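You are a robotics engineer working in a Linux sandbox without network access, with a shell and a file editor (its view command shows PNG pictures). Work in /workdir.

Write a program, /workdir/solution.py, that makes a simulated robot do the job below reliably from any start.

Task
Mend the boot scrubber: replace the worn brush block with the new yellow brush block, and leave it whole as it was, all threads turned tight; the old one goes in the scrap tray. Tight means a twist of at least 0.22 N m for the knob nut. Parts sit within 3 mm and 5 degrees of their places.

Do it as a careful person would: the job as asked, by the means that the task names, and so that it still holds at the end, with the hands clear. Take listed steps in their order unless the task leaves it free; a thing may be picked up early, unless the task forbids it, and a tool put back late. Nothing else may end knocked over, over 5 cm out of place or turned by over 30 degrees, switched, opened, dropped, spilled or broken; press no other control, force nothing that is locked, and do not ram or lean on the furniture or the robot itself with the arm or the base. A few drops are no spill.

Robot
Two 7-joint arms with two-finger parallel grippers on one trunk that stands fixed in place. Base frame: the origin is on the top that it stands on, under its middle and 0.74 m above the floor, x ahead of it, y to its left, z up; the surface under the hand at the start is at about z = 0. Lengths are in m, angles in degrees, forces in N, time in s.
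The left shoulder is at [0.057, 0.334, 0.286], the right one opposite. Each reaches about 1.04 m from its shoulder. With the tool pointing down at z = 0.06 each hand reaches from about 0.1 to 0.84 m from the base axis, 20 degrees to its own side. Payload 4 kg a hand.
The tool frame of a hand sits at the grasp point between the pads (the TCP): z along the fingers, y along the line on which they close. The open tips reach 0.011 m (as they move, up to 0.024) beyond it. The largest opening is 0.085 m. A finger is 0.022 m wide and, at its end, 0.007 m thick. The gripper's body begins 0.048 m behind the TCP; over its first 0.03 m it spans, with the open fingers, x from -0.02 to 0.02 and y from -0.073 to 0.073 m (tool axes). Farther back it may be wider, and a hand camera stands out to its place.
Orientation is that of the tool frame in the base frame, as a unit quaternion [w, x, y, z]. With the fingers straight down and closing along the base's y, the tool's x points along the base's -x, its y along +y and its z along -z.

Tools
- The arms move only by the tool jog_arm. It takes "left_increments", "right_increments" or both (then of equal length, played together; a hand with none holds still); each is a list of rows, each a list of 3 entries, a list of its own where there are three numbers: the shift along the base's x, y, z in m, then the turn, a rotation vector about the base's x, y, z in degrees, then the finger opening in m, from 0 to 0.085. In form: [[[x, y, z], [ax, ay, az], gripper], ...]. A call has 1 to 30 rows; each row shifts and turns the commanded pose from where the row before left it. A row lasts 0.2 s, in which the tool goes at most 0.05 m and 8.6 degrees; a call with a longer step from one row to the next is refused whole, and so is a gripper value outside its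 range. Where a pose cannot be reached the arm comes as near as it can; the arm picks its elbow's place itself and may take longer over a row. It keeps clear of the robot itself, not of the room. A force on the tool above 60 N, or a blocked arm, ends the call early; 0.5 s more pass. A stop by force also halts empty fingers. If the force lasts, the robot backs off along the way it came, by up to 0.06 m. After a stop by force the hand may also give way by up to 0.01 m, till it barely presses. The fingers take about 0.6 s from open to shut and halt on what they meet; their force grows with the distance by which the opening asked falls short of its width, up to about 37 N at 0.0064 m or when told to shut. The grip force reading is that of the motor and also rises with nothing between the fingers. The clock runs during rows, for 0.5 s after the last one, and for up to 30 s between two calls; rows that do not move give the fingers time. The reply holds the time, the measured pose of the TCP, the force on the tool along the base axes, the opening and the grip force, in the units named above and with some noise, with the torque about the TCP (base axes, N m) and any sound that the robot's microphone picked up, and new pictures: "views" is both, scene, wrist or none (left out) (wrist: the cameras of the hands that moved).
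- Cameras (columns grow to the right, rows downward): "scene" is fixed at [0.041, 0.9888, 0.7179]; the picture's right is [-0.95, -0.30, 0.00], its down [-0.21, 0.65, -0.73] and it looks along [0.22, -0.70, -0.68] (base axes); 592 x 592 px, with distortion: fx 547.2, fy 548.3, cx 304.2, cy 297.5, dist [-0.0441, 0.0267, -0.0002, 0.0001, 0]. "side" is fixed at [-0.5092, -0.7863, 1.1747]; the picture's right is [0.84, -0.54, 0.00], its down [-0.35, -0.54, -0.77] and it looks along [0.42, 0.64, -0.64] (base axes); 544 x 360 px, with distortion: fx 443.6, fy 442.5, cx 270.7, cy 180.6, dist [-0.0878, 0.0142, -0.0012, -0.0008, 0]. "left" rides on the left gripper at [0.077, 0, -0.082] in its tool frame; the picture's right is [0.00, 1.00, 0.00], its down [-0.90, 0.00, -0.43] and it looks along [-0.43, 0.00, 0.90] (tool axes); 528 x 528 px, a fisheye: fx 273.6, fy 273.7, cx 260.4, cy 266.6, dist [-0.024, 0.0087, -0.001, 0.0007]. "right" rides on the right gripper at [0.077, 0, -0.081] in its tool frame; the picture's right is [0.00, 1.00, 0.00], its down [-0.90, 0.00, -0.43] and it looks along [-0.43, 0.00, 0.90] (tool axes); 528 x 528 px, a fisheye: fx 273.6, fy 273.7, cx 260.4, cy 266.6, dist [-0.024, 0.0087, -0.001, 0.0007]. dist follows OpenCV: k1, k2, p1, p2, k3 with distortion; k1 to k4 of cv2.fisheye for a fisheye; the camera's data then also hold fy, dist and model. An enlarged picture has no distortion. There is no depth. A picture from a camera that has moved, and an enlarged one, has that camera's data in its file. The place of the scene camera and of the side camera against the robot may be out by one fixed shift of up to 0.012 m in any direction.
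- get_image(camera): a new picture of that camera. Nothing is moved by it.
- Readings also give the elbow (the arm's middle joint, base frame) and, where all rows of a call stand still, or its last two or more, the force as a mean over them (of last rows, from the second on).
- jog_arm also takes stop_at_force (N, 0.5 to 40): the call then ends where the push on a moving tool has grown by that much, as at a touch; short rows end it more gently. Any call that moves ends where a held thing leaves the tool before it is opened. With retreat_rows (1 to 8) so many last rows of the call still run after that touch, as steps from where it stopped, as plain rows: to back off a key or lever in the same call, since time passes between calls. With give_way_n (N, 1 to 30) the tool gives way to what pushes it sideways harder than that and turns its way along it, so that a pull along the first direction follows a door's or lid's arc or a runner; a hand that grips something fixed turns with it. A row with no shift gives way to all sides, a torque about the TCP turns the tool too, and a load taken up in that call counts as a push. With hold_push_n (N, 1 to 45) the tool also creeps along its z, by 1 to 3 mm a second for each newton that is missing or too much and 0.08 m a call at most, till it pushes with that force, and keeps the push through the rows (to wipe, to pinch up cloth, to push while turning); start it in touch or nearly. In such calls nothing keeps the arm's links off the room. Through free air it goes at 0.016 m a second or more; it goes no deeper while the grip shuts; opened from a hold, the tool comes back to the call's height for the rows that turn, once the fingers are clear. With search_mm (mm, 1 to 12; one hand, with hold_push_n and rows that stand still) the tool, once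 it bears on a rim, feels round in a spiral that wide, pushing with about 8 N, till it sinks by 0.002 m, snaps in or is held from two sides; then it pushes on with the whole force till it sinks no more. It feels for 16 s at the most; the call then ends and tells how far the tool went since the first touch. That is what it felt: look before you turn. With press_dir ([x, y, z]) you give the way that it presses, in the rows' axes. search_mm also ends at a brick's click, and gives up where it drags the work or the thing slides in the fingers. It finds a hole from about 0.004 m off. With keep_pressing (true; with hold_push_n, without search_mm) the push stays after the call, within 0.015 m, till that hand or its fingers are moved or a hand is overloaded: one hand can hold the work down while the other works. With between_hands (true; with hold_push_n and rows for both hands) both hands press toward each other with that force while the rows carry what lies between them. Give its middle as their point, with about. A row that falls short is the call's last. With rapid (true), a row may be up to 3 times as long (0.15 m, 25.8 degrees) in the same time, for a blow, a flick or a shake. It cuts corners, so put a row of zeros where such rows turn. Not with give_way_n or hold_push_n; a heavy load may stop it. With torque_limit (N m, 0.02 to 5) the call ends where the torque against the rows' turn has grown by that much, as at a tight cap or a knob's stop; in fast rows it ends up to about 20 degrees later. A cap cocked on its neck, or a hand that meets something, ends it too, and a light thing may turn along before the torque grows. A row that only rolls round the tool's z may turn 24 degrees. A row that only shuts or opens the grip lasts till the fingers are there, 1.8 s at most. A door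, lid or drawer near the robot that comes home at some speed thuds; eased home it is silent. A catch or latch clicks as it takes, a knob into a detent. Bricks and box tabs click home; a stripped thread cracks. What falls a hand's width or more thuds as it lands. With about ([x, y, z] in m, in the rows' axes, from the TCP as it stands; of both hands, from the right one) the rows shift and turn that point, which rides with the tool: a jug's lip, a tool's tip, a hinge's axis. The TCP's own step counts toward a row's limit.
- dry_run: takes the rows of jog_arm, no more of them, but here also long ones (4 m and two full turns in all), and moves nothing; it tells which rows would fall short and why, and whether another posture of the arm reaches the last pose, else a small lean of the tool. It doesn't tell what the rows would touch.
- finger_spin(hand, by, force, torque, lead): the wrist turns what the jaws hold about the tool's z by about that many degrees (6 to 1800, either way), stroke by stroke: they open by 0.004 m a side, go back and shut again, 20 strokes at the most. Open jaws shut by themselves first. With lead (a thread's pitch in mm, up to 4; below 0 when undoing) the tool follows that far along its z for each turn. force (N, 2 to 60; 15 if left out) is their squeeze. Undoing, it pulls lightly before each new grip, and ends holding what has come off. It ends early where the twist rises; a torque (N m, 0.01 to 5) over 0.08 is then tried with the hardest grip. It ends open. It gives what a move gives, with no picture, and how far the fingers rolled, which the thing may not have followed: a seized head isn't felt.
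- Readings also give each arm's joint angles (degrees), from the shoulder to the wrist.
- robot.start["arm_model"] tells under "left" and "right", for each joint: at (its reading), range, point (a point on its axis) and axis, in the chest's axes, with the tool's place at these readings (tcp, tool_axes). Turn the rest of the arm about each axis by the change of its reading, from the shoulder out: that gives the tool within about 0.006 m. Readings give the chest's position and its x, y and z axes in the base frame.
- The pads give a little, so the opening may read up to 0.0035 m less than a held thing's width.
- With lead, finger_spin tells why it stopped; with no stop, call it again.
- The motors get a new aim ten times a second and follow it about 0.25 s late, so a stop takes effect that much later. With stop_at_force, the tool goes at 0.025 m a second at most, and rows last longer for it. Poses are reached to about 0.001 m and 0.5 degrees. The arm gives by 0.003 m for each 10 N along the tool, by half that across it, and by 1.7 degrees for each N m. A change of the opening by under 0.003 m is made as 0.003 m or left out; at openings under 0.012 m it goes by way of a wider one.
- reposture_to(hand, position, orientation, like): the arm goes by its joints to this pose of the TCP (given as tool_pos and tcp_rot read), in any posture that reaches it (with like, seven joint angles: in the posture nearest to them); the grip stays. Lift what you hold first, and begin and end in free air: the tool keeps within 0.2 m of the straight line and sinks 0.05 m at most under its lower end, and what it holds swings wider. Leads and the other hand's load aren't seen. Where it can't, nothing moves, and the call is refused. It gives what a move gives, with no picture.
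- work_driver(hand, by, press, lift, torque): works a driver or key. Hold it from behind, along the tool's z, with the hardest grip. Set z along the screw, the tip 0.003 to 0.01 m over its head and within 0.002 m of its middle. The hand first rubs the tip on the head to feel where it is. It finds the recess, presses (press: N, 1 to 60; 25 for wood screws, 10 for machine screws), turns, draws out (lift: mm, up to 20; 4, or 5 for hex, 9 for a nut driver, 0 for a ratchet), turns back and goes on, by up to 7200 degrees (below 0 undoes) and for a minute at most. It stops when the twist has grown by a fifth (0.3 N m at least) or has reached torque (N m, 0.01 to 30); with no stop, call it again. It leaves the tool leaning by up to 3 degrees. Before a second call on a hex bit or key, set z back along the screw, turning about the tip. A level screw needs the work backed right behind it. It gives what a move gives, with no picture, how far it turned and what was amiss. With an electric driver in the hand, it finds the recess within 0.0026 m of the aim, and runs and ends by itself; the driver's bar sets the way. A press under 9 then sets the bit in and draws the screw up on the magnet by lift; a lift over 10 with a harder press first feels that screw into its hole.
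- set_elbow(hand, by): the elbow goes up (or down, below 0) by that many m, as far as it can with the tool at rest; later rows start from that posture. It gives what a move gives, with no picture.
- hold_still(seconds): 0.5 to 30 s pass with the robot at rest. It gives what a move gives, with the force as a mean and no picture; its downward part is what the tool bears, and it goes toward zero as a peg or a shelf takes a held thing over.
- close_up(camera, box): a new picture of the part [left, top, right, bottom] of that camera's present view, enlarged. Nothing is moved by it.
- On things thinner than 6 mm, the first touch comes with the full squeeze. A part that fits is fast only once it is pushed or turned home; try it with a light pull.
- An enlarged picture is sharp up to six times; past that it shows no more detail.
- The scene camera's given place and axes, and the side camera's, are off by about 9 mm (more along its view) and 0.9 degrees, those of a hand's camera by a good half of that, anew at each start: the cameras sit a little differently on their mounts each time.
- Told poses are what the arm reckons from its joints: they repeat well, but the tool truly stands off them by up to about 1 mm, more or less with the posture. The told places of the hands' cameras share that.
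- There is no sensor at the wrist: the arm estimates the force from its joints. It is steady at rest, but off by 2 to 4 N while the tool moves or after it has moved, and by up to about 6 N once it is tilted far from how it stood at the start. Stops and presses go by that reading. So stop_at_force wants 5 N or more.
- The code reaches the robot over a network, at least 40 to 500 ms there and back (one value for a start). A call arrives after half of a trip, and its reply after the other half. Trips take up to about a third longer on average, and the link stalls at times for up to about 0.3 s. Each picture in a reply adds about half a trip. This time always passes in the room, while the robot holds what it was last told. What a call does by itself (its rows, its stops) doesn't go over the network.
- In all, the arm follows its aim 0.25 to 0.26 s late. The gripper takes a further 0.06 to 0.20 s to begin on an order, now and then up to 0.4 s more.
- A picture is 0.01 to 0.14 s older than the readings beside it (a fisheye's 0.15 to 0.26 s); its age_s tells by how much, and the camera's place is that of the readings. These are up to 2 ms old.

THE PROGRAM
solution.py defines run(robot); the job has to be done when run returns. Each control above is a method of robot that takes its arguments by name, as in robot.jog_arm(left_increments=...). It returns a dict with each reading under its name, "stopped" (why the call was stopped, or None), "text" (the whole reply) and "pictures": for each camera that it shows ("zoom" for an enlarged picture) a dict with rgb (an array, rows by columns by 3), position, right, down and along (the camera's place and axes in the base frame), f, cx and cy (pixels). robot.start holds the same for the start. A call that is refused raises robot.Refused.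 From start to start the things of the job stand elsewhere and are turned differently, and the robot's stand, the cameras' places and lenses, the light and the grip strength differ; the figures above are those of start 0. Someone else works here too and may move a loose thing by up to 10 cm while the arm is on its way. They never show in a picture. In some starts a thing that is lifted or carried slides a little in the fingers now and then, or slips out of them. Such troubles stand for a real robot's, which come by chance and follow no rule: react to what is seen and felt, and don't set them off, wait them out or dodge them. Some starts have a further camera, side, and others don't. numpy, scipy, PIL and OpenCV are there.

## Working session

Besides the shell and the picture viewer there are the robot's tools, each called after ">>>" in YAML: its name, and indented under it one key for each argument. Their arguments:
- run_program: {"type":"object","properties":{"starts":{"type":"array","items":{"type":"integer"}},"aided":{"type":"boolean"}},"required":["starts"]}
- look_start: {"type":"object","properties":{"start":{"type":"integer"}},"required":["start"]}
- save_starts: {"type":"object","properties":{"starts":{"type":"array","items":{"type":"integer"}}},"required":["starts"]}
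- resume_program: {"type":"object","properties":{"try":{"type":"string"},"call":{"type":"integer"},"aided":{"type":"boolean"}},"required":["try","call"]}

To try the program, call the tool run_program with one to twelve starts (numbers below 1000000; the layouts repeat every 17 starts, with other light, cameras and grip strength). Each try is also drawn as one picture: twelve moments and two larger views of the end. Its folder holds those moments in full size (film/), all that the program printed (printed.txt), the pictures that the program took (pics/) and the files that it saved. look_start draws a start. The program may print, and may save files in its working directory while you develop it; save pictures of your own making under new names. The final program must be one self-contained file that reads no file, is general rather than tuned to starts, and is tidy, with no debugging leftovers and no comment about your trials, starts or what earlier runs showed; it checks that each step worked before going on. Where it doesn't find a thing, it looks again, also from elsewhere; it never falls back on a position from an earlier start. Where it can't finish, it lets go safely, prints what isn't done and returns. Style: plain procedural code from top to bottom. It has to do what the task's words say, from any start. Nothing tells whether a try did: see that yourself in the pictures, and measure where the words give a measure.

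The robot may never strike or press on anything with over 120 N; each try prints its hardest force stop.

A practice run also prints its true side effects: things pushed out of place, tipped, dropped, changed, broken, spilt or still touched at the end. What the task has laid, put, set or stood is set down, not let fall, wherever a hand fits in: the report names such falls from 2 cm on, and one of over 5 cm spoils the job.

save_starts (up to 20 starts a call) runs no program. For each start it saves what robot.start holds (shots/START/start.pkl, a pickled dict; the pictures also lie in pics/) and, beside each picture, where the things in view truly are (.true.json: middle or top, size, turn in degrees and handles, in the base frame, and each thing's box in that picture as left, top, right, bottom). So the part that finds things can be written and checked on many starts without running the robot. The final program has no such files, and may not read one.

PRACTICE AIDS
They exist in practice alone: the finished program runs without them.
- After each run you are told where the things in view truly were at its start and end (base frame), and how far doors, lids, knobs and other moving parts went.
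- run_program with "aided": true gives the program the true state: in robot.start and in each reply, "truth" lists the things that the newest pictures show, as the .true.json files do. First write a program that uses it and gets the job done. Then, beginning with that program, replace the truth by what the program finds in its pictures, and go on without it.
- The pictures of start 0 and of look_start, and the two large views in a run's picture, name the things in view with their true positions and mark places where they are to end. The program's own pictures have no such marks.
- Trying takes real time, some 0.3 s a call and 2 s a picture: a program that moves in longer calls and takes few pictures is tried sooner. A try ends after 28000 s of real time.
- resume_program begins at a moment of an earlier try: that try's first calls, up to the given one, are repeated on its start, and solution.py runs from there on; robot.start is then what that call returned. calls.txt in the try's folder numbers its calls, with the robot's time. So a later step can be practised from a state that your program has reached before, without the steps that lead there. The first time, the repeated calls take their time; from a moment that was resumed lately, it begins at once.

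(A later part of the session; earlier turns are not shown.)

>>> resume_program:
  try: "010_start61"
  call: 20
  aided: true

```text
start 61: the program ran to its end; ended at 376 s after 221 calls; force stops 0; side effects: none; picture: runs/012_start61/film.png
truly, at the start (base frame, m): scrubber base middle [0.214, -0.097, 0.021], turned -83.0 degrees; yellow brush block middle [0.253, -0.092, 0.029], turned -83.0 degrees; yellow brush block middle [0.264, -0.368, 0.022], turned 149.0 degrees; clamp frame middle [0.214, -0.097, 0.048], turned -83.0 degrees; knob nut middle [0.199, 0.024, 0.045], turned -83.0 degrees; knob nut middle [0.229, -0.218, 0.045], turned -83.0 degrees; worn brush block middle [0.176, -0.101, 0.029], turned -83.0 degrees; scrap tray top [0.26, 0.295, 0.004], turned -90.0 degrees; leaflet middle [0.575, 0.023, 0.133], turned -72.0 degrees; scrap tray middle [0.26, 0.295, 0.018], turned -90.0 degrees
truly, at the end (base frame, m): scrubber base middle [0.214, -0.097, 0.021], turned -83.0 degrees; yellow brush block middle [0.253, -0.092, 0.029], turned -83.0 degrees; yellow brush block middle [0.264, -0.368, 0.022], turned 149.0 degrees; clamp frame middle [0.213, -0.097, 0.048], turned -83.0 degrees; knob nut middle [0.199, 0.024, 0.045], turned -172.0 degrees; knob nut middle [0.229, -0.218, 0.045], turned -98.0 degrees; worn brush block middle [0.175, -0.102, 0.029], turned -83.0 degrees; scrap tray top [0.26, 0.295, 0.004], turned -90.0 degrees; scrap tray middle [0.26, 0.295, 0.018], turned -90.0 degrees; leaflet middle [0.575, 0.023, 0.133], turned -72.0 degrees
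first nut 162:.03 165:-.16 168:.08 170:-.06 173:-.07
first nut 62:-.08 60:-.29
first nut 152:.03
first nut 154:-.17 157:-.03 160:-.04 163:.04 166:.10 169:.15 172:.11 175:.22
first nut 60:-.10
second nut 163:-.08 166:-.15 169:-.26 171:-.21 173:-.17
second nut 60:.00
second nut 152:-.16
second nut 154:-.19 157:-.17 160:-.01 163:-.12 166:.06 169:.14 172:.07 175:.05
second nut 60:-.18
first nut 151:.11
first nut 154:.13 157:.00 160:.04 163:.05 166:.02 169:.06 172:.11 175:.08
first nut 181:.29 187:.30 193:.08 199:.23 205:.31 211:.30 217:.21 223:.38 228:.41 234:.41 239:.30 244:.39 245:.36 245:.27 245:.23 250:.88 255:.96
second nut 100:.06
second nut 104:.11 108:-.13 112:.27 116:.26 120:.12 124:.16 127:-.04 132:-.08 136:-.13 139:.16 143:-.14 147:.17 151:.14 155:-.27 158:.18 162:.26 166:-.17 170:.07 174:.17 175:.47
first nut 255:-.77 254:-.65 253:-.74
first nut 253:-.72 253:-.54 252:-.48 252:-.10 252:-.24 252:-.61 252:-.97 252:-.98 251:-.63 251:-.72 251:-.35 251:-.45 251:-.34 251:-.52 250:-.74 250:-.71 250:-.53 250:-.40 249:-.47 249:-.42 249:-.37 249:-.73
```

```bash
cd /workdir && ls && wc -l src/*.py && cat src/a_head.py && cat src/f_job.py
```

```text
old
pics
runs
shots
solution.py
src
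src_008
start0
tools
view
  183 src/a_head.py
  225 src/b_plan.py
   98 src/c_move.py
  245 src/d_see.py
  202 src/e_find.py
  350 src/f_job.py
  111 src/z_dev.py
 1414 total
"""Mend the boot scrubber: nuts off, frame off, change the worn brush block, frame on, nuts tight.

Poses are 4 x 4 matrices in the base frame. A thing's own frame lies in the middle of its underside,
with x along its length. Lengths are in m, angles in degrees.
"""
import itertools

import cv2
import numpy as np
from scipy import ndimage
from scipy.optimize import least_squares
from scipy.spatial.transform import Rotation

# The parts.
SIZE = {"base": (0.300, 0.170, 0.007), "block": (0.180, 0.050, 0.044), "frame": (0.276, 0.132, 0.046),
        "nut": (0.033, 0.033, 0.032), "tray": (0.240, 0.140, 0.035)}
KIND = {"base": "base", "tray": "tray", "frame": "frame", "worn block": "block", "new block": "block",
        "first nut": "nut", "second nut": "nut"}
NUTS = ("first nut", "second nut")
STUD_X, STUD_TOP = 0.122, 0.041
SEAT_Y, SEAT_Z, FRAME_Z, NUT_Z, TRAY_FLOOR = 0.039, 0.007, 0.025, 0.029, 0.004
LEAD, THREAD = 0.00125 / 360, 0.0072    # a nut's travel for each degree, and from the thread's start to its seat
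TIGHT = 0.55    # N m; well over what is asked, since the arm only estimates the twist

# How each kind is gripped: its width there, the height of the pads on it, the opening round it.
WIDTH = {"block": 0.050, "frame": 0.008, "nut": 0.033}
PAD_Z = {"block": 0.014, "frame": 0.038, "nut": 0.018}
OPENING = {"block": 0.062, "frame": 0.026, "nut": 0.046}
WIDE = 0.085

# The heights over its place at which each kind is clear of the scrubber, and at which it meets its guides.
HOVER = {"block": 0.06, "frame": 0.048, "nut": 0.036}
MOUTH = {"block": 0.007, "frame": 0.016, "nut": 0.005}
ATTEMPTS = 8

# The robot.
HANDS = ("left", "right")
SIDE = {"left": 1, "right": -1}
WRIST = 0.3095
UPPER_ARM, FOREARM = 0.4208, 0.3144
NEAREST, FARTHEST = 0.252, 0.727
MOST_BEND, MOST_LEAN = 113, 41
LEANS = (0, -8, 8, -15, 15, -22, 22, -30, 30)
HAND_BALLS = np.array([[0, 0.045, -0.06, 0.025], [0, -0.045, -0.06, 0.025], [0, 0, -0.11, 0.047],
                       [0, 0, -0.17, 0.05], [0, 0, -0.24, 0.05], [0, 0, -0.31, 0.06],
                       [0.085, 0, -0.097, 0.025], [-0.052, 0, -0.10, 0.03],
                       [0.06, 0.03, -0.16, 0.028], [0.06, -0.03, -0.16, 0.028]])
MAST = [((0, 0, 0), (0, 0, 0.04), 0.05), ((-0.085, 0, 0.115), (0.05, 0, 0.115), 0.028),
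        ((-0.01, 0, 0.12), (-0.2, 0, 0.9), 0.018)]
HIGH = 0.37

# Where the hands look at the bench from: bearing (outward) and radius from the shoulder.
LOOKOUTS = [(70, 0.41), (22, 0.42), (-20, 0.56), (-64, 0.41)]
MORE_LOOKOUTS = [(48, 0.50), (0, 0.44), (-42, 0.42), (-56, 0.52)]

# The map of the bench.
CELL = 0.004
MAP_X, MAP_Y = np.arange(-0.16, 1.06, CELL), np.arange(-1.0, 1.0, CELL)
TALL = 0.28

now = {}        # the newest readings
aim = {}        # hand -> commanded pose
jaws = {}       # hand -> commanded opening
shoulder = {}   # hand -> place of its shoulder
things = {}     # name -> pose where it last rested
held = {}       # hand -> (name, pose of the tool in that thing's frame)
fitted = set()  # names of the parts that are on the scrubber
room = {}       # maps of the bench
told_mount = {}     # hand -> pose of its camera in the tool's frame, as the robot tells it
mount = {}      # hand -> the same, as measured
bench_colour = {}   # hand -> the bench's colour in its camera


class Trouble(Exception):
    """A step did not work."""


# ---------------------------------------------------------------- poses

def wrap(angle, period=360):
    return (angle + period / 2) % period - period / 2


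def make_pose(position=(0, 0, 0), turn=(0, 0, 0)):
    pose = np.eye(4)
    pose[:3, :3] = cv2.Rodrigues(np.radians(np.array(turn, float)))[0]
    pose[:3, 3] = position
    return pose


def flat(x=0.0, y=0.0, z=0.0, yaw=0.0):
    return make_pose((x, y, z), (0, 0, yaw))


def inverse(pose):
    return np.linalg.inv(pose)


def apply(pose, points):
    return np.asarray(points, float) @ pose[:3, :3].T + pose[:3, 3]


def moved(model, pose):
    return [(inside, outside, apply(pose, solid)) for inside, outside, solid in model]


def raised(pose, by):
    return flat(z=by) @ pose


def turn_of(pose):
    return Rotation.from_matrix(pose[:3, :3]).as_rotvec(degrees=True)


def yaw_of(pose):
    return np.degrees(np.arctan2(pose[1, 0], pose[0, 0]))


def closing_yaw(tool):
    """The yaw of a tool that leans about the line on which it closes."""
    return np.degrees(np.arctan2(tool[0, 1], -tool[1, 1]))


def tilt_of(pose):
    return np.degrees(np.arccos(np.clip(pose[2, 2], -1, 1)))


def apart(a, b):
    return np.linalg.norm(a[:2, 3] - b[:2, 3])


def differ(a, b, distance, angle):
    return apart(a, b) > distance or np.linalg.norm(turn_of(inverse(a) @ b)) > angle


def level(pose, z):
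    return flat(*pose[:2, 3], z, yaw_of(pose))


def box(xs, ys, zs):
    return np.array(list(itertools.product(xs, ys, zs)), float)


def drum(radius, zs):
    return np.array([(radius * np.cos(a), radius * np.sin(a), z) for a in np.radians(range(0, 360, 6)) for z in zs])


def grid(xs, ys, z=0.0):
    return np.stack([*np.meshgrid(xs, ys, indexing="ij"), np.full((len(xs), len(ys)), z)], -1)


def tool_pose(hand):
    w, x, y, z = now[hand + "_tcp_rot"]
    return make_pose(now[hand + "_tool_pos"], Rotation.from_quat([x, y, z, w]).as_rotvec(degrees=True))


DOWN = make_pose(turn=(180, 0, 0))


def finger_tips(opening):
    """How far the finger tips reach beyond the TCP."""
    return np.sqrt(0.057 ** 2 - (opening / 2 - 0.0063) ** 2) - 0.0327


def grip_on(kind, yaw=0.0, lean=0.0, along=0.0):
    """The tool's pose in the frame of a thing that it grips. It leans about the line on which it closes."""
    corner = max(0.011 * abs(np.sin(np.radians(lean))) - 0.01 * (1 - np.cos(np.radians(lean))), -0.003)
    pads = flat(along, 0, PAD_Z[kind] + corner, yaw)
    return pads @ DOWN @ make_pose(turn=(0, lean, 0)) @ flat(z=0.01 - finger_tips(WIDTH[kind]))


def lies_over(name, points, margin=0.0):
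    """Whether all the points lie over a thing."""
    return (np.abs(apply(inverse(things[name]), points)[..., :2]) < np.array(SIZE[name][:2]) / 2 + margin).all()


def place_of(name):
    """Where a part belongs on the scrubber. The base's y points to the side of the worn block."""
    local = {"first nut": flat(STUD_X, 0, NUT_Z), "second nut": flat(-STUD_X, 0, NUT_Z), "frame": flat(z=FRAME_Z),
             "worn block": flat(0, SEAT_Y, SEAT_Z), "new block": flat(0, SEAT_Y, SEAT_Z)}
    return things["base"] @ local[name]


# ---------------------------------------------------------------- taking and putting

def come_over(robot, hand, name, pose):
    """Go to a pose above a thing, and see that the thing is still as it was planned for."""
    planned = things[name]
    travel(robot, hand, pose)
    if not find(robot, hand, name) or differ(planned, things[name], 0.015, 8):
        raise Trouble(f"the {name} is not where it was")


def reach_round(robot, hand, name, grip):
    """Bring the open fingers round a thing, with a look from high up and one from close by."""
    kind = KIND[name]
    jaws[hand] = WIDE
    come_over(robot, hand, name, overhead(hand, things[name] @ grip))
    jaws[hand], seen, clear = OPENING[kind], things[name], SIZE[kind][2] - PAD_Z[kind] + 0.018
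    follow(robot, hand, [raised(seen @ grip, clear + 0.006)])
    if not track(name, look(robot, hand)) or differ(seen, things[name], 0.007, 8):
        raise Trouble(f"the {name} has moved")
    follow(robot, hand, [raised(things[name] @ grip, clear)])
    if not feel(robot, hand, -clear, step=0.004):
        follow(robot, hand, [raised(aim[hand], 0.003)])
    if tool_pose(hand)[2, 3] - (things[name] @ grip)[2, 3] > 0.011:
        raise Trouble(f"the fingers do not get round the {name}")


def shut_on(robot, hand, name):
    set_jaws(robot, hand, 0)
    if abs(now[hand + "_grip_width"] - WIDTH[KIND[name]] + 0.001) > 0.0042:
        raise Trouble(f"the fingers have no hold of the {name}")


def lift(robot, hand, name):
    """Lift what the fingers have shut on clear of its guides."""
    grip = inverse(things[name]) @ tool_pose(hand)
    held[hand] = (name, flat(yaw=-closing_yaw(grip)) @ grip if name in NUTS else grip)
    if not feel(robot, hand, 0.022, step=0.005, force=14):
        feel(robot, hand, -0.022)
        del held[hand]
        raise Trouble(f"the {name} is caught")
    fitted.discard(name)


def take(robot, name, goals=()):
    """Take a thing up. Returns the hand that holds it."""
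    hand, grip = way_to_take(name, goals)
    reach_round(robot, hand, name, grip)
    shut_on(robot, hand, name)
    lift(robot, hand, name)
    return hand


def load_pose(hand):
    return tool_pose(hand) @ inverse(held[hand][1])


def touch_down(robot, hand, z):
    """Lower the load till it bears. Returns how far above a height its underside then is."""
    feel(robot, hand, z - load_pose(hand)[2, 3] - 0.014, step=0.0025)
    return load_pose(hand)[2, 3] - z


def sinks_in(robot, hand, z):
    """Lower the load into its guides; if it bears on their rim, feel round for the way in. Returns whether it is in."""
    slack = min(0.006, 0.55 * MOUTH[KIND[held[hand][0]]])
    if touch_down(robot, hand, z) > slack:
        now.update(robot.jog_arm(**{hand + "_increments": [[[0, 0, 0], [0, 0, 0], 0.0]] * 5},
                                 hold_push_n=8, search_mm=4, press_dir=[0, 0, -1]))
        aim[hand] = tool_pose(hand)
    return load_pose(hand)[2, 3] - z <= slack


def release(robot, hand, z):
    """Open the fingers round the load, which rests at a height, go up and see where it lies."""
    name = held[hand][0]
    note(name, level(load_pose(hand), z))
    del held[hand]
    set_jaws(robot, hand, OPENING[KIND[name]])
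    above = overhead(hand, aim[hand])
    follow(robot, hand, [raised(aim[hand], 0.055)], step=0.012)
    jaws[hand] = WIDE
    follow(robot, hand, [above])
    find(robot, hand, name)


def set_aside(robot, hand, for_both=False):
    """Set the load down on a bare part of the bench, as nearly upright as the hand can lean."""
    name, grip = held[hand]
    if tilt_of(grip @ DOWN) > MOST_LEAN + 2:
        grip = grip_on(KIND[name], closing_yaw(grip), np.copysign(MOST_LEAN, grip[2, 0]))
        held[hand] = (name, grip)
    spot = free_spot(name, hand, grip, for_both)
    travel(robot, hand, raised(spot @ grip, 0.028))
    if KIND[name] != "block" and see_load(look(robot, hand)) and strain(hand, spot @ held[hand][1]) < np.inf:
        follow(robot, hand, [raised(spot @ held[hand][1], 0.02)], step=0.005)
    touch_down(robot, hand, 0)
    release(robot, hand, 0)


def bring(robot, name, onto, places):
    """Carry a thing over one of some places, given in another's frame; by way of the bench if one grip will not do.

    Returns the hand and the place.
    """
    hand = take(robot, name, [things[onto] @ place for place in places])
    poses = [things[onto] @ place @ held[hand][1] for place in places]
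    strains = [column_strain(hand, pose, HOVER[KIND[name]]) for pose in poses]
    if min(strains) == np.inf or tilt_of(things[name]) > 30:
        set_aside(robot, hand, for_both=True)
        raise Trouble(f"the {name} needs another grip")
    best = int(np.argmin(strains))
    come_over(robot, hand, onto, raised(poses[best], HOVER[KIND[name]]))
    return hand, places[best]


def steer(robot, hand, place):
    """Bring the load down to just over its guides, measuring it and the scrubber in the same pictures."""
    name = held[hand][0]
    for height in (0.024, 0.015, 0.009, 0.004):
        view = look(robot, hand)
        track("base", view)
        if not see_load(view) and height < 0.01:
            raise Trouble(f"the {name} does not show clearly in the fingers")
        if strain(hand, things["base"] @ place @ held[hand][1]) == np.inf:
            raise Trouble(f"the {name} sits askew in the fingers")
        target = raised(things["base"] @ place @ held[hand][1], MOUTH[KIND[name]] + height)
        follow(robot, hand, [target @ inverse(view["tool"]) @ aim[hand]], step=0.004, turn=3)


def fit_on(robot, name):
    """Put a part in its place on the scrubber; a nut on the start of its thread."""
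    kind = KIND[name]
    own = inverse(things["base"]) @ raised(place_of(name), THREAD * (kind == "nut"))
    turns = range(0, 360, {"block": 180, "frame": 360, "nut": 30}[kind])
    hand, place = bring(robot, name, "base", [own @ flat(yaw=turn) for turn in turns])
    for _ in range(3):
        steer(robot, hand, place)
        if sinks_in(robot, hand, place[2, 3]):
            break
        feel(robot, hand, 0.03, step=0.005, force=14)
    else:
        raise Trouble(f"the {name} does not go into its place")
    fitted.add(name)
    release(robot, hand, place[2, 3])
    if differ(things[name], things["base"] @ place, 0.003, 360 if kind == "nut" else 3):
        raise Trouble(f"the {name} does not sit in its place")


# ---------------------------------------------------------------- turning nuts

def stroke_yaw(sweep):
    hand, _, low, high = sweep
    return wrap(yaw_of(aim[hand]) - (low + high) / 2) + (low + high) / 2


def swing(robot, name, sweep, to, turn=20, push=0.0, **limits):
    """Turn the hand about a nut to a yaw; if it grips the nut, it follows the thread. Returns how far it turned."""
    hand, lean = sweep[:2]
    yaw, lead, turn = stroke_yaw(sweep), LEAD * (jaws[hand] == 0), min(turn, 8) if lean else turn
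    angles = np.linspace(0, to - yaw, int(np.ceil(abs(to - yaw) / turn)) + 1)
    follow(robot, hand, [raised(things[name], lead * angle - push) @ grip_on("nut", yaw + angle, lean) for angle in angles],
           turn=turn + 0.1, **limits)
    turned = stroke_yaw(sweep) - yaw
    things[name] = level(things[name], np.clip(things[name][2, 3] + lead * turned, NUT_Z, NUT_Z + THREAD))
    return abs(turned)


def reach_nut(robot, name):
    """Bring open fingers round a nut on its stud. Returns the sweep in which they will turn it."""
    sweep = hand, lean, low, high = sector(name)
    reach_round(robot, hand, name, grip_on("nut", (low + high) / 2, lean))
    if apart(things[name], place_of(name)) > 0.005:
        fitted.discard(name)
        raise Trouble(f"the {name} is not on its stud")
    return sweep


def regrip(robot, name, sweep, yaw):
    """Open the fingers, centre them on the nut anew, and grip it at a yaw."""
    hand = sweep[0]
    if jaws[hand] == 0:
        set_jaws(robot, hand, OPENING["nut"])
    if not track(name, look(robot, hand)):
        raise Trouble(f"the {name} is not between the fingers")
    swing(robot, name, sweep, yaw)
    shut_on(robot, hand, name)


def leave_nut(robot, hand):
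    set_jaws(robot, hand, OPENING["nut"])
    follow(robot, hand, [raised(aim[hand], 0.04)], step=0.012)


def comes_off(robot, hand):
    """Try a gripped nut with a light pull."""
    before, height = aim[hand], tool_pose(hand)[2, 3]
    follow(robot, hand, [raised(before, 0.004)], step=0.002)
    rise = tool_pose(hand)[2, 3] - height
    follow(robot, hand, [before], step=0.002)
    return rise > 0.0026


def unscrew(robot, name):
    """Undo a nut and lift it off its stud. Returns the hand that holds it."""
    sweep = hand, _, low, high = reach_nut(robot, name)
    for _ in range(int(2 * THREAD / LEAD / (high - low))):
        regrip(robot, name, sweep, low)
        swing(robot, name, sweep, high, torque_limit=0.9)
        if things[name][2, 3] > NUT_Z + THREAD - 0.0001 and comes_off(robot, hand):
            lift(robot, hand, name)
            return hand
    raise Trouble(f"the {name} does not come off")


def run_down(robot, name, sweep):
    """Turn a nut down till it is a good half turn short of the frame, and see that its thread has taken."""
    hand, _, low, high = sweep
    for _ in range(int(2 * THREAD / LEAD / (high - low))):
        left = (things[name][2, 3] - NUT_Z) / LEAD - 220
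        if left < 10:
            break
        regrip(robot, name, sweep, high)
        swing(robot, name, sweep, max(low, high - left), push=0.0025 * (left > 1400), torque_limit=0.5)
    if jaws[hand] == 0 and comes_off(robot, hand):
        things[name] = level(things[name], NUT_Z + THREAD)
        raise Trouble(f"the thread of the {name} has not taken")


def turn_tight(robot, name, sweep):
    """Turn a nut slowly till the twist rises, then in small steps till it stays high."""
    hand, _, low, high = sweep
    turned = 0
    while turned < 1080:
        regrip(robot, name, sweep, high)
        turned += swing(robot, name, sweep, low, turn=5, torque_limit=0.35)
        twists = []
        while len(twists) < 12 and stroke_yaw(sweep) > low:
            turned += swing(robot, name, sweep, stroke_yaw(sweep) - 3)
            twists.append(now[hand + "_torque"][2])
            if sum(twists[-3:]) >= 3 * TIGHT:
                return
    raise Trouble(f"the {name} does not get tight")


# ---------------------------------------------------------------- the job

def take_off(robot, name):
    set_aside(robot, unscrew(robot, name) if name in NUTS and name in fitted else take(robot, name))


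def scrap(robot, name):
    hand, _ = bring(robot, name, "tray", [flat(z=TRAY_FLOOR, yaw=turn) for turn in (0, 180)])
    if touch_down(robot, hand, TRAY_FLOOR) > 0.022:
        raise Trouble(f"the {name} does not reach the tray's floor")
    release(robot, hand, TRAY_FLOOR)
    if not lies_over("tray", apply(things[name], WOOD)):
        raise Trouble(f"the {name} is not in the tray")


def screw_on(robot, name):
    """Screw a nut on loosely. One that is tight while the other is far off would lever the frame up."""
    if name not in fitted or apart(things[name], place_of(name)) > 0.003:
        fit_on(robot, name)
    sweep = hand, _, low, high = reach_nut(robot, name)
    run_down(robot, name, sweep)
    if fitted.issuperset(NUTS):
        turn_tight(robot, name, sweep)
        regrip(robot, name, sweep, max(low, min(stroke_yaw(sweep), high - 70)))
        swing(robot, name, sweep, min(high, stroke_yaw(sweep) + 70), turn=8)
    leave_nut(robot, hand)


def tighten(robot, name):
    sweep = reach_nut(robot, name)
    turn_tight(robot, name, sweep)
    leave_nut(robot, sweep[0])


def let_go(robot, hand):
    """Empty a hand safely: set its load down on the bench, or open it where it is; then raise it."""
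    if hand in held:
        set_jaws(robot, hand, 0)
        if is_empty(hand):
            del held[hand]
        else:
            fitted.discard(held[hand][0])
            feel(robot, hand, 0.02, step=0.005, force=14)
            set_aside(robot, hand)
    if jaws[hand] == 0:
        set_jaws(robot, hand, min(WIDE, now[hand + "_grip_width"] + 0.013))
    follow(robot, hand, [raised(aim[hand], max(0.0, 0.09 - aim[hand][2, 3]))], step=0.012)


def stand_back(robot):
    for hand in HANDS:
        let_go(robot, hand)
    for hand in HANDS:
        if not is_resting(hand):
            rest(robot, hand)
            unfold(robot, hand)


def put_down_here(robot):
    """Lower any load straight down till it bears, and leave it there."""
    for hand in list(held):
        touch_down(robot, hand, 0)
        del held[hand]
        let_go(robot, hand)


JOB = [("take off the", take_off, "first nut"), ("take off the", take_off, "second nut"),
       ("take off the", take_off, "frame"), ("scrap the", scrap, "worn block"),
       ("fit the", fit_on, "new block"), ("fit the", fit_on, "frame"),
       ("screw on the", screw_on, "second nut"), ("screw on the", screw_on, "first nut"),
       ("tighten the", tighten, "second nut"), ("tighten the", tighten, "first nut"),
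       ("check the", tighten, "second nut")]


def attempt(robot, step, *details):
    """Do a step, starting it afresh with empty hands where it goes wrong. Returns whether it worked."""
    for number in range(ATTEMPTS):
        try:
            if number:
                stand_back(robot)
            step(robot, *details)
            return True
        except (Trouble, robot.Refused) as trouble:
            print(f"At {now['time_s']:.0f} s: {trouble}.")
    return False


def run(robot):
    now.update(robot.start)
    room["to tall"] = np.zeros((len(MAP_X), len(MAP_Y)))
    for hand in HANDS:
        aim[hand], jaws[hand] = tool_pose(hand), WIDE
        shoulder[hand] = np.array([*now["arm_model"][hand]["point"][0][:2], 0]) + now["chest position"]
        told_mount[hand] = mount[hand] = inverse(tool_pose(hand)) @ told_camera(now["pictures"][hand])
    for hand in HANDS:
        follow(robot, hand, [raised(aim[hand], max(0.0, HIGH - aim[hand][2, 3]))])
        unfold(robot, hand)
    left = list(JOB)
    if attempt(robot, survey):
        while left and attempt(robot, *left[0][1:]):
            left.pop(0)
    if not attempt(robot, stand_back):
        attempt(robot, put_down_here)
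    print("Not done: " + "; ".join(f"{words} {name}" for words, _, name in left) if left else "The scrubber is mended.")
```

```bash
cd /workdir && cat src/c_move.py && cat src/e_find.py
```

```text
# ---------------------------------------------------------------- moving

def steps_through(start, poses, step, turn):
    """Shifts and turns, rounded as the robot rounds them, that lead through the poses; and where each one ends."""
    steps = []
    for pose in poses:
        size = max(np.linalg.norm(pose[:3, 3] - start[:3, 3]) / step, np.linalg.norm(turn_of(pose @ inverse(start))) / turn)
        for left in range(int(np.ceil(size - 0.02)), 0, -1):
            shift = np.round((pose[:3, 3] - start[:3, 3]) / left, 4)
            spin = np.round(turn_of(pose @ inverse(start)) / left, 1)
            start = make_pose(start[:3, 3] + shift, turn_of(make_pose(turn=spin) @ start))
            steps.append((shift.tolist(), spin.tolist(), start))
    return steps


def is_empty(hand):
    return now[hand + "_grip_width"] < 0.003


def follow(robot, hand, poses, step=0.03, turn=8.2, **limits):
    """Move through the poses. Returns whether it got to the end; only a move with limits may stop short."""
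    steps = steps_through(aim[hand], poses, step, turn)
    for first in range(0, len(steps), 30):
        part = steps[first:first + 30]
        rows = [[shift, spin, float(jaws[hand])] for shift, spin, _ in part]
        now.update(robot.jog_arm(**{hand + "_increments": rows}, **limits))
        fell_short = "short by" in now["text"]
        aim[hand] = tool_pose(hand) if now["stopped"] or fell_short else part[-1][2]
        if hand in held and is_empty(hand):
            raise Trouble(f"the {held[hand][0]} has slipped")
        if fell_short or now["stopped"] and not limits:
            raise Trouble(f"the {hand} hand stopped: {now['stopped'] or 'out of reach'}")
        if now["stopped"]:
            return False
    return True


def set_jaws(robot, hand, opening):
    jaws[hand] = opening
    now.update(robot.jog_arm(**{hand + "_increments": [[[0, 0, 0], [0, 0, 0], float(opening)]]}))


def lookout(hand, bearing, radius):
    return state_pose(hand, [bearing * SIDE[hand], radius, HIGH, 0, 0, 0, 0])


def rest_pose(hand):
    return lookout(hand, *LOOKOUTS[0])


def is_resting(hand):
    return np.linalg.norm(aim[hand][:3, 3] - rest_pose(hand)[:3, 3]) < 0.02


def go(robot, hand, goal):
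    """Rise, go round to a pose, and bring the aim, which stops leave unsure, nearer to what is measured."""
    poses = route(hand, goal)
    follow(robot, hand, poses[:1], step=0.02)
    follow(robot, hand, poses[1:])
    error = inverse(aim[hand]) @ tool_pose(hand)
    share = 0.4 if np.linalg.norm(error[:3, 3]) < 0.0025 else 1
    aim[hand] = aim[hand] @ make_pose(share * error[:3, 3], share * turn_of(error))


def rest(robot, hand):
    if not is_resting(hand):
        go(robot, hand, rest_pose(hand))


def travel(robot, hand, goal):
    """Take one hand to a pose in free air, with the other one out of its way."""
    rest(robot, HANDS[1 - HANDS.index(hand)])
    go(robot, hand, goal)


def unfold(robot, hand):
    """Bring a raised arm to its rest with the elbow up and the wrist in the middle of its range."""
    pose = rest_pose(hand)
    _, upper, bend = arm_shape(hand, pose)
    joints = [-SIDE[hand] * arm_state(hand, pose)[0], upper, 0, 180 - upper - bend, 0, bend, 0]
    x, y, z, w = Rotation.from_matrix(pose[:3, :3]).as_quat().tolist()
    now.update(robot.reposture_to(hand=hand, position=pose[:3, 3].tolist(), orientation=[w, x, y, z],
                                  like=[float(angle) for angle in joints]))
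    aim[hand] = tool_pose(hand) if now["stopped"] else pose


def feel(robot, hand, rise, step=0.003, force=9):
    """Go straight up or down till something holds the hand back. Returns whether it went the whole way."""
    end = raised(aim[hand], rise)
    while True:
        before = tool_pose(hand)[2, 3]
        if follow(robot, hand, [end], step=step, stop_at_force=force):
            return True
        aim[hand] = raised(end, aim[hand][2, 3] - end[2, 3])
        if abs(aim[hand][2, 3] - before) < 0.0015:  # The arm's own friction stops it at times, but not twice in one place.
            return False


# ---------------------------------------------------------------- finding things

def models_of(name):
    """The models by which a thing may show. A block's wood shows well, but only on the green plate."""
    keys = {"base": ("base", "open base"), "block": ("block", name)}.get(KIND[name], (KIND[name],))
    return [MODEL[key] for key in keys]


def only_for(name, view):
    """A view without the parts that the hand's load hides or in which a thing of the same colour shows."""
    hiding = []
    load, grip = held.get(view["hand"], (name, None))
    if load != name:
        hiding += [apply(inverse(grip), solid) for _, _, solid in MODEL[KIND[load]]]
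    if name == "new block":
        hiding.append(apply(inverse(view["tool"]) @ things["base"] @ KEPT, TUFTS * [1.1, 1.3, 1.05]))
    if name in NUTS:
        other = things[NUTS[1 - NUTS.index(name)]]
        hiding.append(apply(inverse(view["tool"]) @ other, drum(0.021, (0, 0.034))))
    return with_blind(view, view["blind"] + hiding) if hiding else view


def note(name, pose):
    """Keep a thing's new pose. What is on the scrubber moves with it."""
    if name == "base":
        for part in fitted:
            things[part] = pose @ inverse(things["base"]) @ things[part]
    things[name] = flat(*pose[:3, 3]) if name in NUTS and tilt_of(pose) < 30 else pose


def lowest(kind, pose):
    return min(solid[:, 2].min() for _, _, solid in moved(MODEL[kind], pose))


def track(name, view, guess=None):
    """Measure a thing that lies about where it was, or is guessed to be. Returns whether it showed there."""
    kind, guess, view = KIND[name], things[name] if guess is None else guess, only_for(name, view)
    loose, pivot = kind in WIDTH and name not in fitted, (0, 0, 0.024)
    perched = loose and lies_over("base", guess[:3, 3], 0.02)
    starts, best = [guess], -np.inf
    if loose and kind == "nut":
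        starts += [flat(*apply(guess, pivot)[:2], lowest(kind, guess) * perched) @ rest for rest in NUT_RESTS]
    for start, model in itertools.product(starts, models_of(name)):
        middle = flat(*apply(start, pivot))
        attitude = inverse(middle) @ start
        freedom = np.dot([1, perched, tilt_of(start) > 30], [LYING, PERCHED, TIPPED])
        pose, share = fit(moved(model, attitude), middle, [view], freedom)
        merit = explained(model, pose @ attitude, view) if len(starts) > 1 else share
        if share > AT_REST[kind] and merit > best:
            pose, best = level(pose, (pose if perched else middle)[2, 3]) @ attitude, 1.03 * merit
            note(name, raised(pose, max(0, -lowest(kind, pose))))
    return best > -np.inf


def likely_poses(model, views, region):
    """The places in a region of the map at which a model's colour has its shape, the likeliest first."""
    shade = next(inside for inside, _, _ in model if inside)
    solids = [solid for inside, _, solid in model if inside == shade]
    half = int(np.abs(np.vstack(solids)).max() * 1.2 / CELL) + 6
    window = tuple(slice(max(0, span.min() - half), span.max() + half) for span in np.nonzero(region))
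    xs, ys = MAP_X[window[0]], MAP_Y[window[1]]
    seen = from_above(views, shade, grid(xs, ys, np.vstack(solids)[:, 2].mean()))
    yaws, scores = np.arange(0, 180, 3), []
    for yaw in yaws:
        shape = np.zeros((2 * half + 1, 2 * half + 1), np.float32)
        for solid in solids:
            corners = np.int32(16 * (apply(flat(yaw=yaw), solid)[:, 1::-1] / CELL + half))
            cv2.fillConvexPoly(shape, cv2.convexHull(corners), 1, shift=4)
        rim = cv2.dilate(shape, np.ones((11, 11))) - cv2.dilate(shape, np.ones((3, 3)))
        scores.append(cv2.filter2D(seen, -1, shape / shape.sum() - 0.7 * rim / rim.sum()))
    best, poses = np.max(scores, 0) * region[window], []
    while best.max() > 0.1 and len(poses) < 3:
        row, column = np.unravel_index(best.argmax(), best.shape)
        poses.append(flat(xs[row], ys[column], 0, yaws[np.argmax([score[row, column] for score in scores])]))
        best[np.hypot(*np.meshgrid(ys - ys[column], xs - xs[row])) < 0.04] = 0
    return poses


def search(name, views, radius=2.0):
    """Look for a thing on the bench, within a radius of where it was. Returns whether it showed."""
    was = things.get(name, flat())
    near = np.linalg.norm(grid(MAP_X, MAP_Y)[..., :2] - was[:2, 3], axis=2) < radius
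    region = near & room["bench"] & (room["to tall"] >= min(CELL, room["to tall"].max()))
    model = MODEL.get(name) or MODEL[KIND[name]]
    for guess in likely_poses(model, [only_for(name, view) for view in views], region) if region.any() else ():
        guess = guess @ flat(yaw=180 * differ(guess, was, np.inf, 90))
        if any(track(name, view, guess) for view in sorted(views, key=lambda view: apart(camera_pose(view), guess))[:2]):
            fitted.discard(name)
            return True
    return False


def shows(name, view, radius):
    """Whether a thing shows where it was, or within a radius of there."""
    if name in fitted and not shows("base", view, radius):
        return False
    return track(name, view) or search(name, [view], radius)


def see_load(view):
    """Measure how a hand's load sits in the fingers, in which it may have slid. Returns whether it showed."""
    name, grip = held[view["hand"]]
    kind, view = KIND[name], only_for(name, view)
    pads, best = flat(z=finger_tips(WIDTH[kind]) - 0.01), IN_HAND[kind]
    pitches = (0,) if kind == "nut" else (0, -8, 8, -20, 20)    # A knob's outline fits at any pitch that hides its sleeve.
    for pitch, x, z in itertools.product(pitches, (0, -0.007, 0.007, -0.014, 0.014), (0, 0.007, 0.014, 0.02)):
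        guess = view["tool"] @ pads @ make_pose((x, 0, z), (0, pitch, 0)) @ inverse(grip @ pads)
        pose, share = fit(MODEL[kind], guess, [view], SLIDING)
        if share > best and not differ(guess, pose, np.inf, 7):
            best, held[view["hand"]] = share + 0.03, (name, inverse(pose) @ view["tool"])
            if share > IN_HAND[kind] + 0.1:
                break
    return best > IN_HAND[kind]


def find(robot, hand, name):
    """Find a thing from where the hand is, or else from high above the bench. Returns whether the hand stayed."""
    if shows(name, look(robot, hand), 0.16):
        return True
    if aim[hand][2, 3] < 0.12:
        follow(robot, hand, [overhead(hand, raised(aim[hand], -0.03))])
        if shows(name, look(robot, hand), 0.16):
            return True
    places = [(one, lookout(one, *place)) for one in HANDS for place in LOOKOUTS + MORE_LOOKOUTS]
    places.sort(key=lambda place: apart(place[1], things[name]) + 0.15 * (place[0] != hand))
    for number, (one, pose) in enumerate(places[:10]):
        travel(robot, one, pose)
        if shows(name, look(robot, one), 0.2 + 0.1 * number):
            return False
    raise Trouble(f"the {name} is not to be seen")


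def calibrate(views):
    """Measure where a hand's camera sits from the tips of the open fingers."""
    upright = [dict(with_blind(view, []), tool=DOWN) for view in views]
    if fit(MODEL["fingers"], DOWN, upright, FIXED, (0.025, 0.025, 0.025, 0, 0, 3), (24, 14, 8, 4, 2))[1] < 0.1:
        raise Trouble(f"the {views[0]['hand']} camera does not show its fingers")


def map_bench(views):
    """Mark where the bench is bare in any picture, and the outline of its top."""
    points = grid(MAP_X, MAP_Y)
    bare = np.any([sample(colour(view, "bench"), project(view, points)) > 0.5 for view in views], 0)
    patches, _ = ndimage.label(ndimage.binary_opening(bare, iterations=2))
    sizes = np.bincount(patches.ravel())
    sizes[0] = 0
    near_main = ndimage.binary_dilation(patches == sizes.argmax(), iterations=int(0.2 / CELL))
    room["bare"] = np.isin(patches, [n for n in np.unique(patches[near_main]) if sizes[n] * CELL ** 2 > 0.004])
    outline_cells = cv2.convexHull(np.argwhere(room["bare"])[:, ::-1].astype(np.int32))
    room["bench"] = cv2.fillConvexPoly(np.zeros(bare.shape, np.uint8), outline_cells, 1) > 0


def map_strangers(views):
    """Map the distances from what does not belong to the job. What is pale among it counts as tall."""
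    points = grid(MAP_X, MAP_Y)
    ours = low_gap(points.reshape(-1, 3)).reshape(points.shape[:2]) < 0.008
    foreign = ndimage.binary_opening(~room["bare"] & ~ours, iterations=3, border_value=1)
    feet = [np.hypot(*(points[..., :2] - foot[:2]).T).T < 0.08 for foot in (*shoulder.values(), (0, 0))]
    standing = foreign & room["bench"] & ~np.any(feet, 0)
    pale = standing & (from_above(views, "grey", points) > 0.3)
    tall = ndimage.binary_opening(ndimage.binary_closing(pale, iterations=4), iterations=8)
    tall = ndimage.binary_dilation(tall, iterations=8, mask=standing)
    room["to foreign"] = ndimage.distance_transform_edt(~foreign) * CELL
    room["to tall"] = ndimage.distance_transform_edt(~tall) * CELL


def read_bench(views):
    """Find the things of the job in pictures from above. Returns whether all of them showed."""
    map_bench(views)
    if not search("base", views):
        return False
    for hand in HANDS:
        own = [view for view in views if view["hand"] == hand]
        fit(MODEL["base"], things["base"], own, LYING, (0, 0, 0, 2, 2, 0))
        calibrate(own)
    seat = grid(np.linspace(-0.05, 0.05, 20), np.linspace(-0.012, 0.012, 8), 0.036)
    yellow = [from_above(views, "tufts", apply(pose, seat)).mean()
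              for pose in (place_of("worn block"), things["base"] @ KEPT)]
    if yellow[0] > yellow[1]:
        things["base"] = things["base"] @ flat(yaw=180)
    return abs(yellow[0] - yellow[1]) > 0.3 and search("tray", views) and search("new block", views)


def survey(robot):
    """Look the bench over with both hands' cameras."""
    views = []
    for places in (LOOKOUTS, MORE_LOOKOUTS):
        for hand in HANDS:
            for place in places:
                travel(robot, hand, lookout(hand, *place))
                views.append(look(robot, hand))
            learn_bench_colour(views[-1])
            calibrate(views[-len(places):])
        if read_bench(views):
            fitted.update([*NUTS, "frame", "worn block"])
            for name in fitted:
                note(name, place_of(name))
            map_strangers(views)
            return
    raise Trouble("the scrubber, the tray and the new block are not all to be seen")
```

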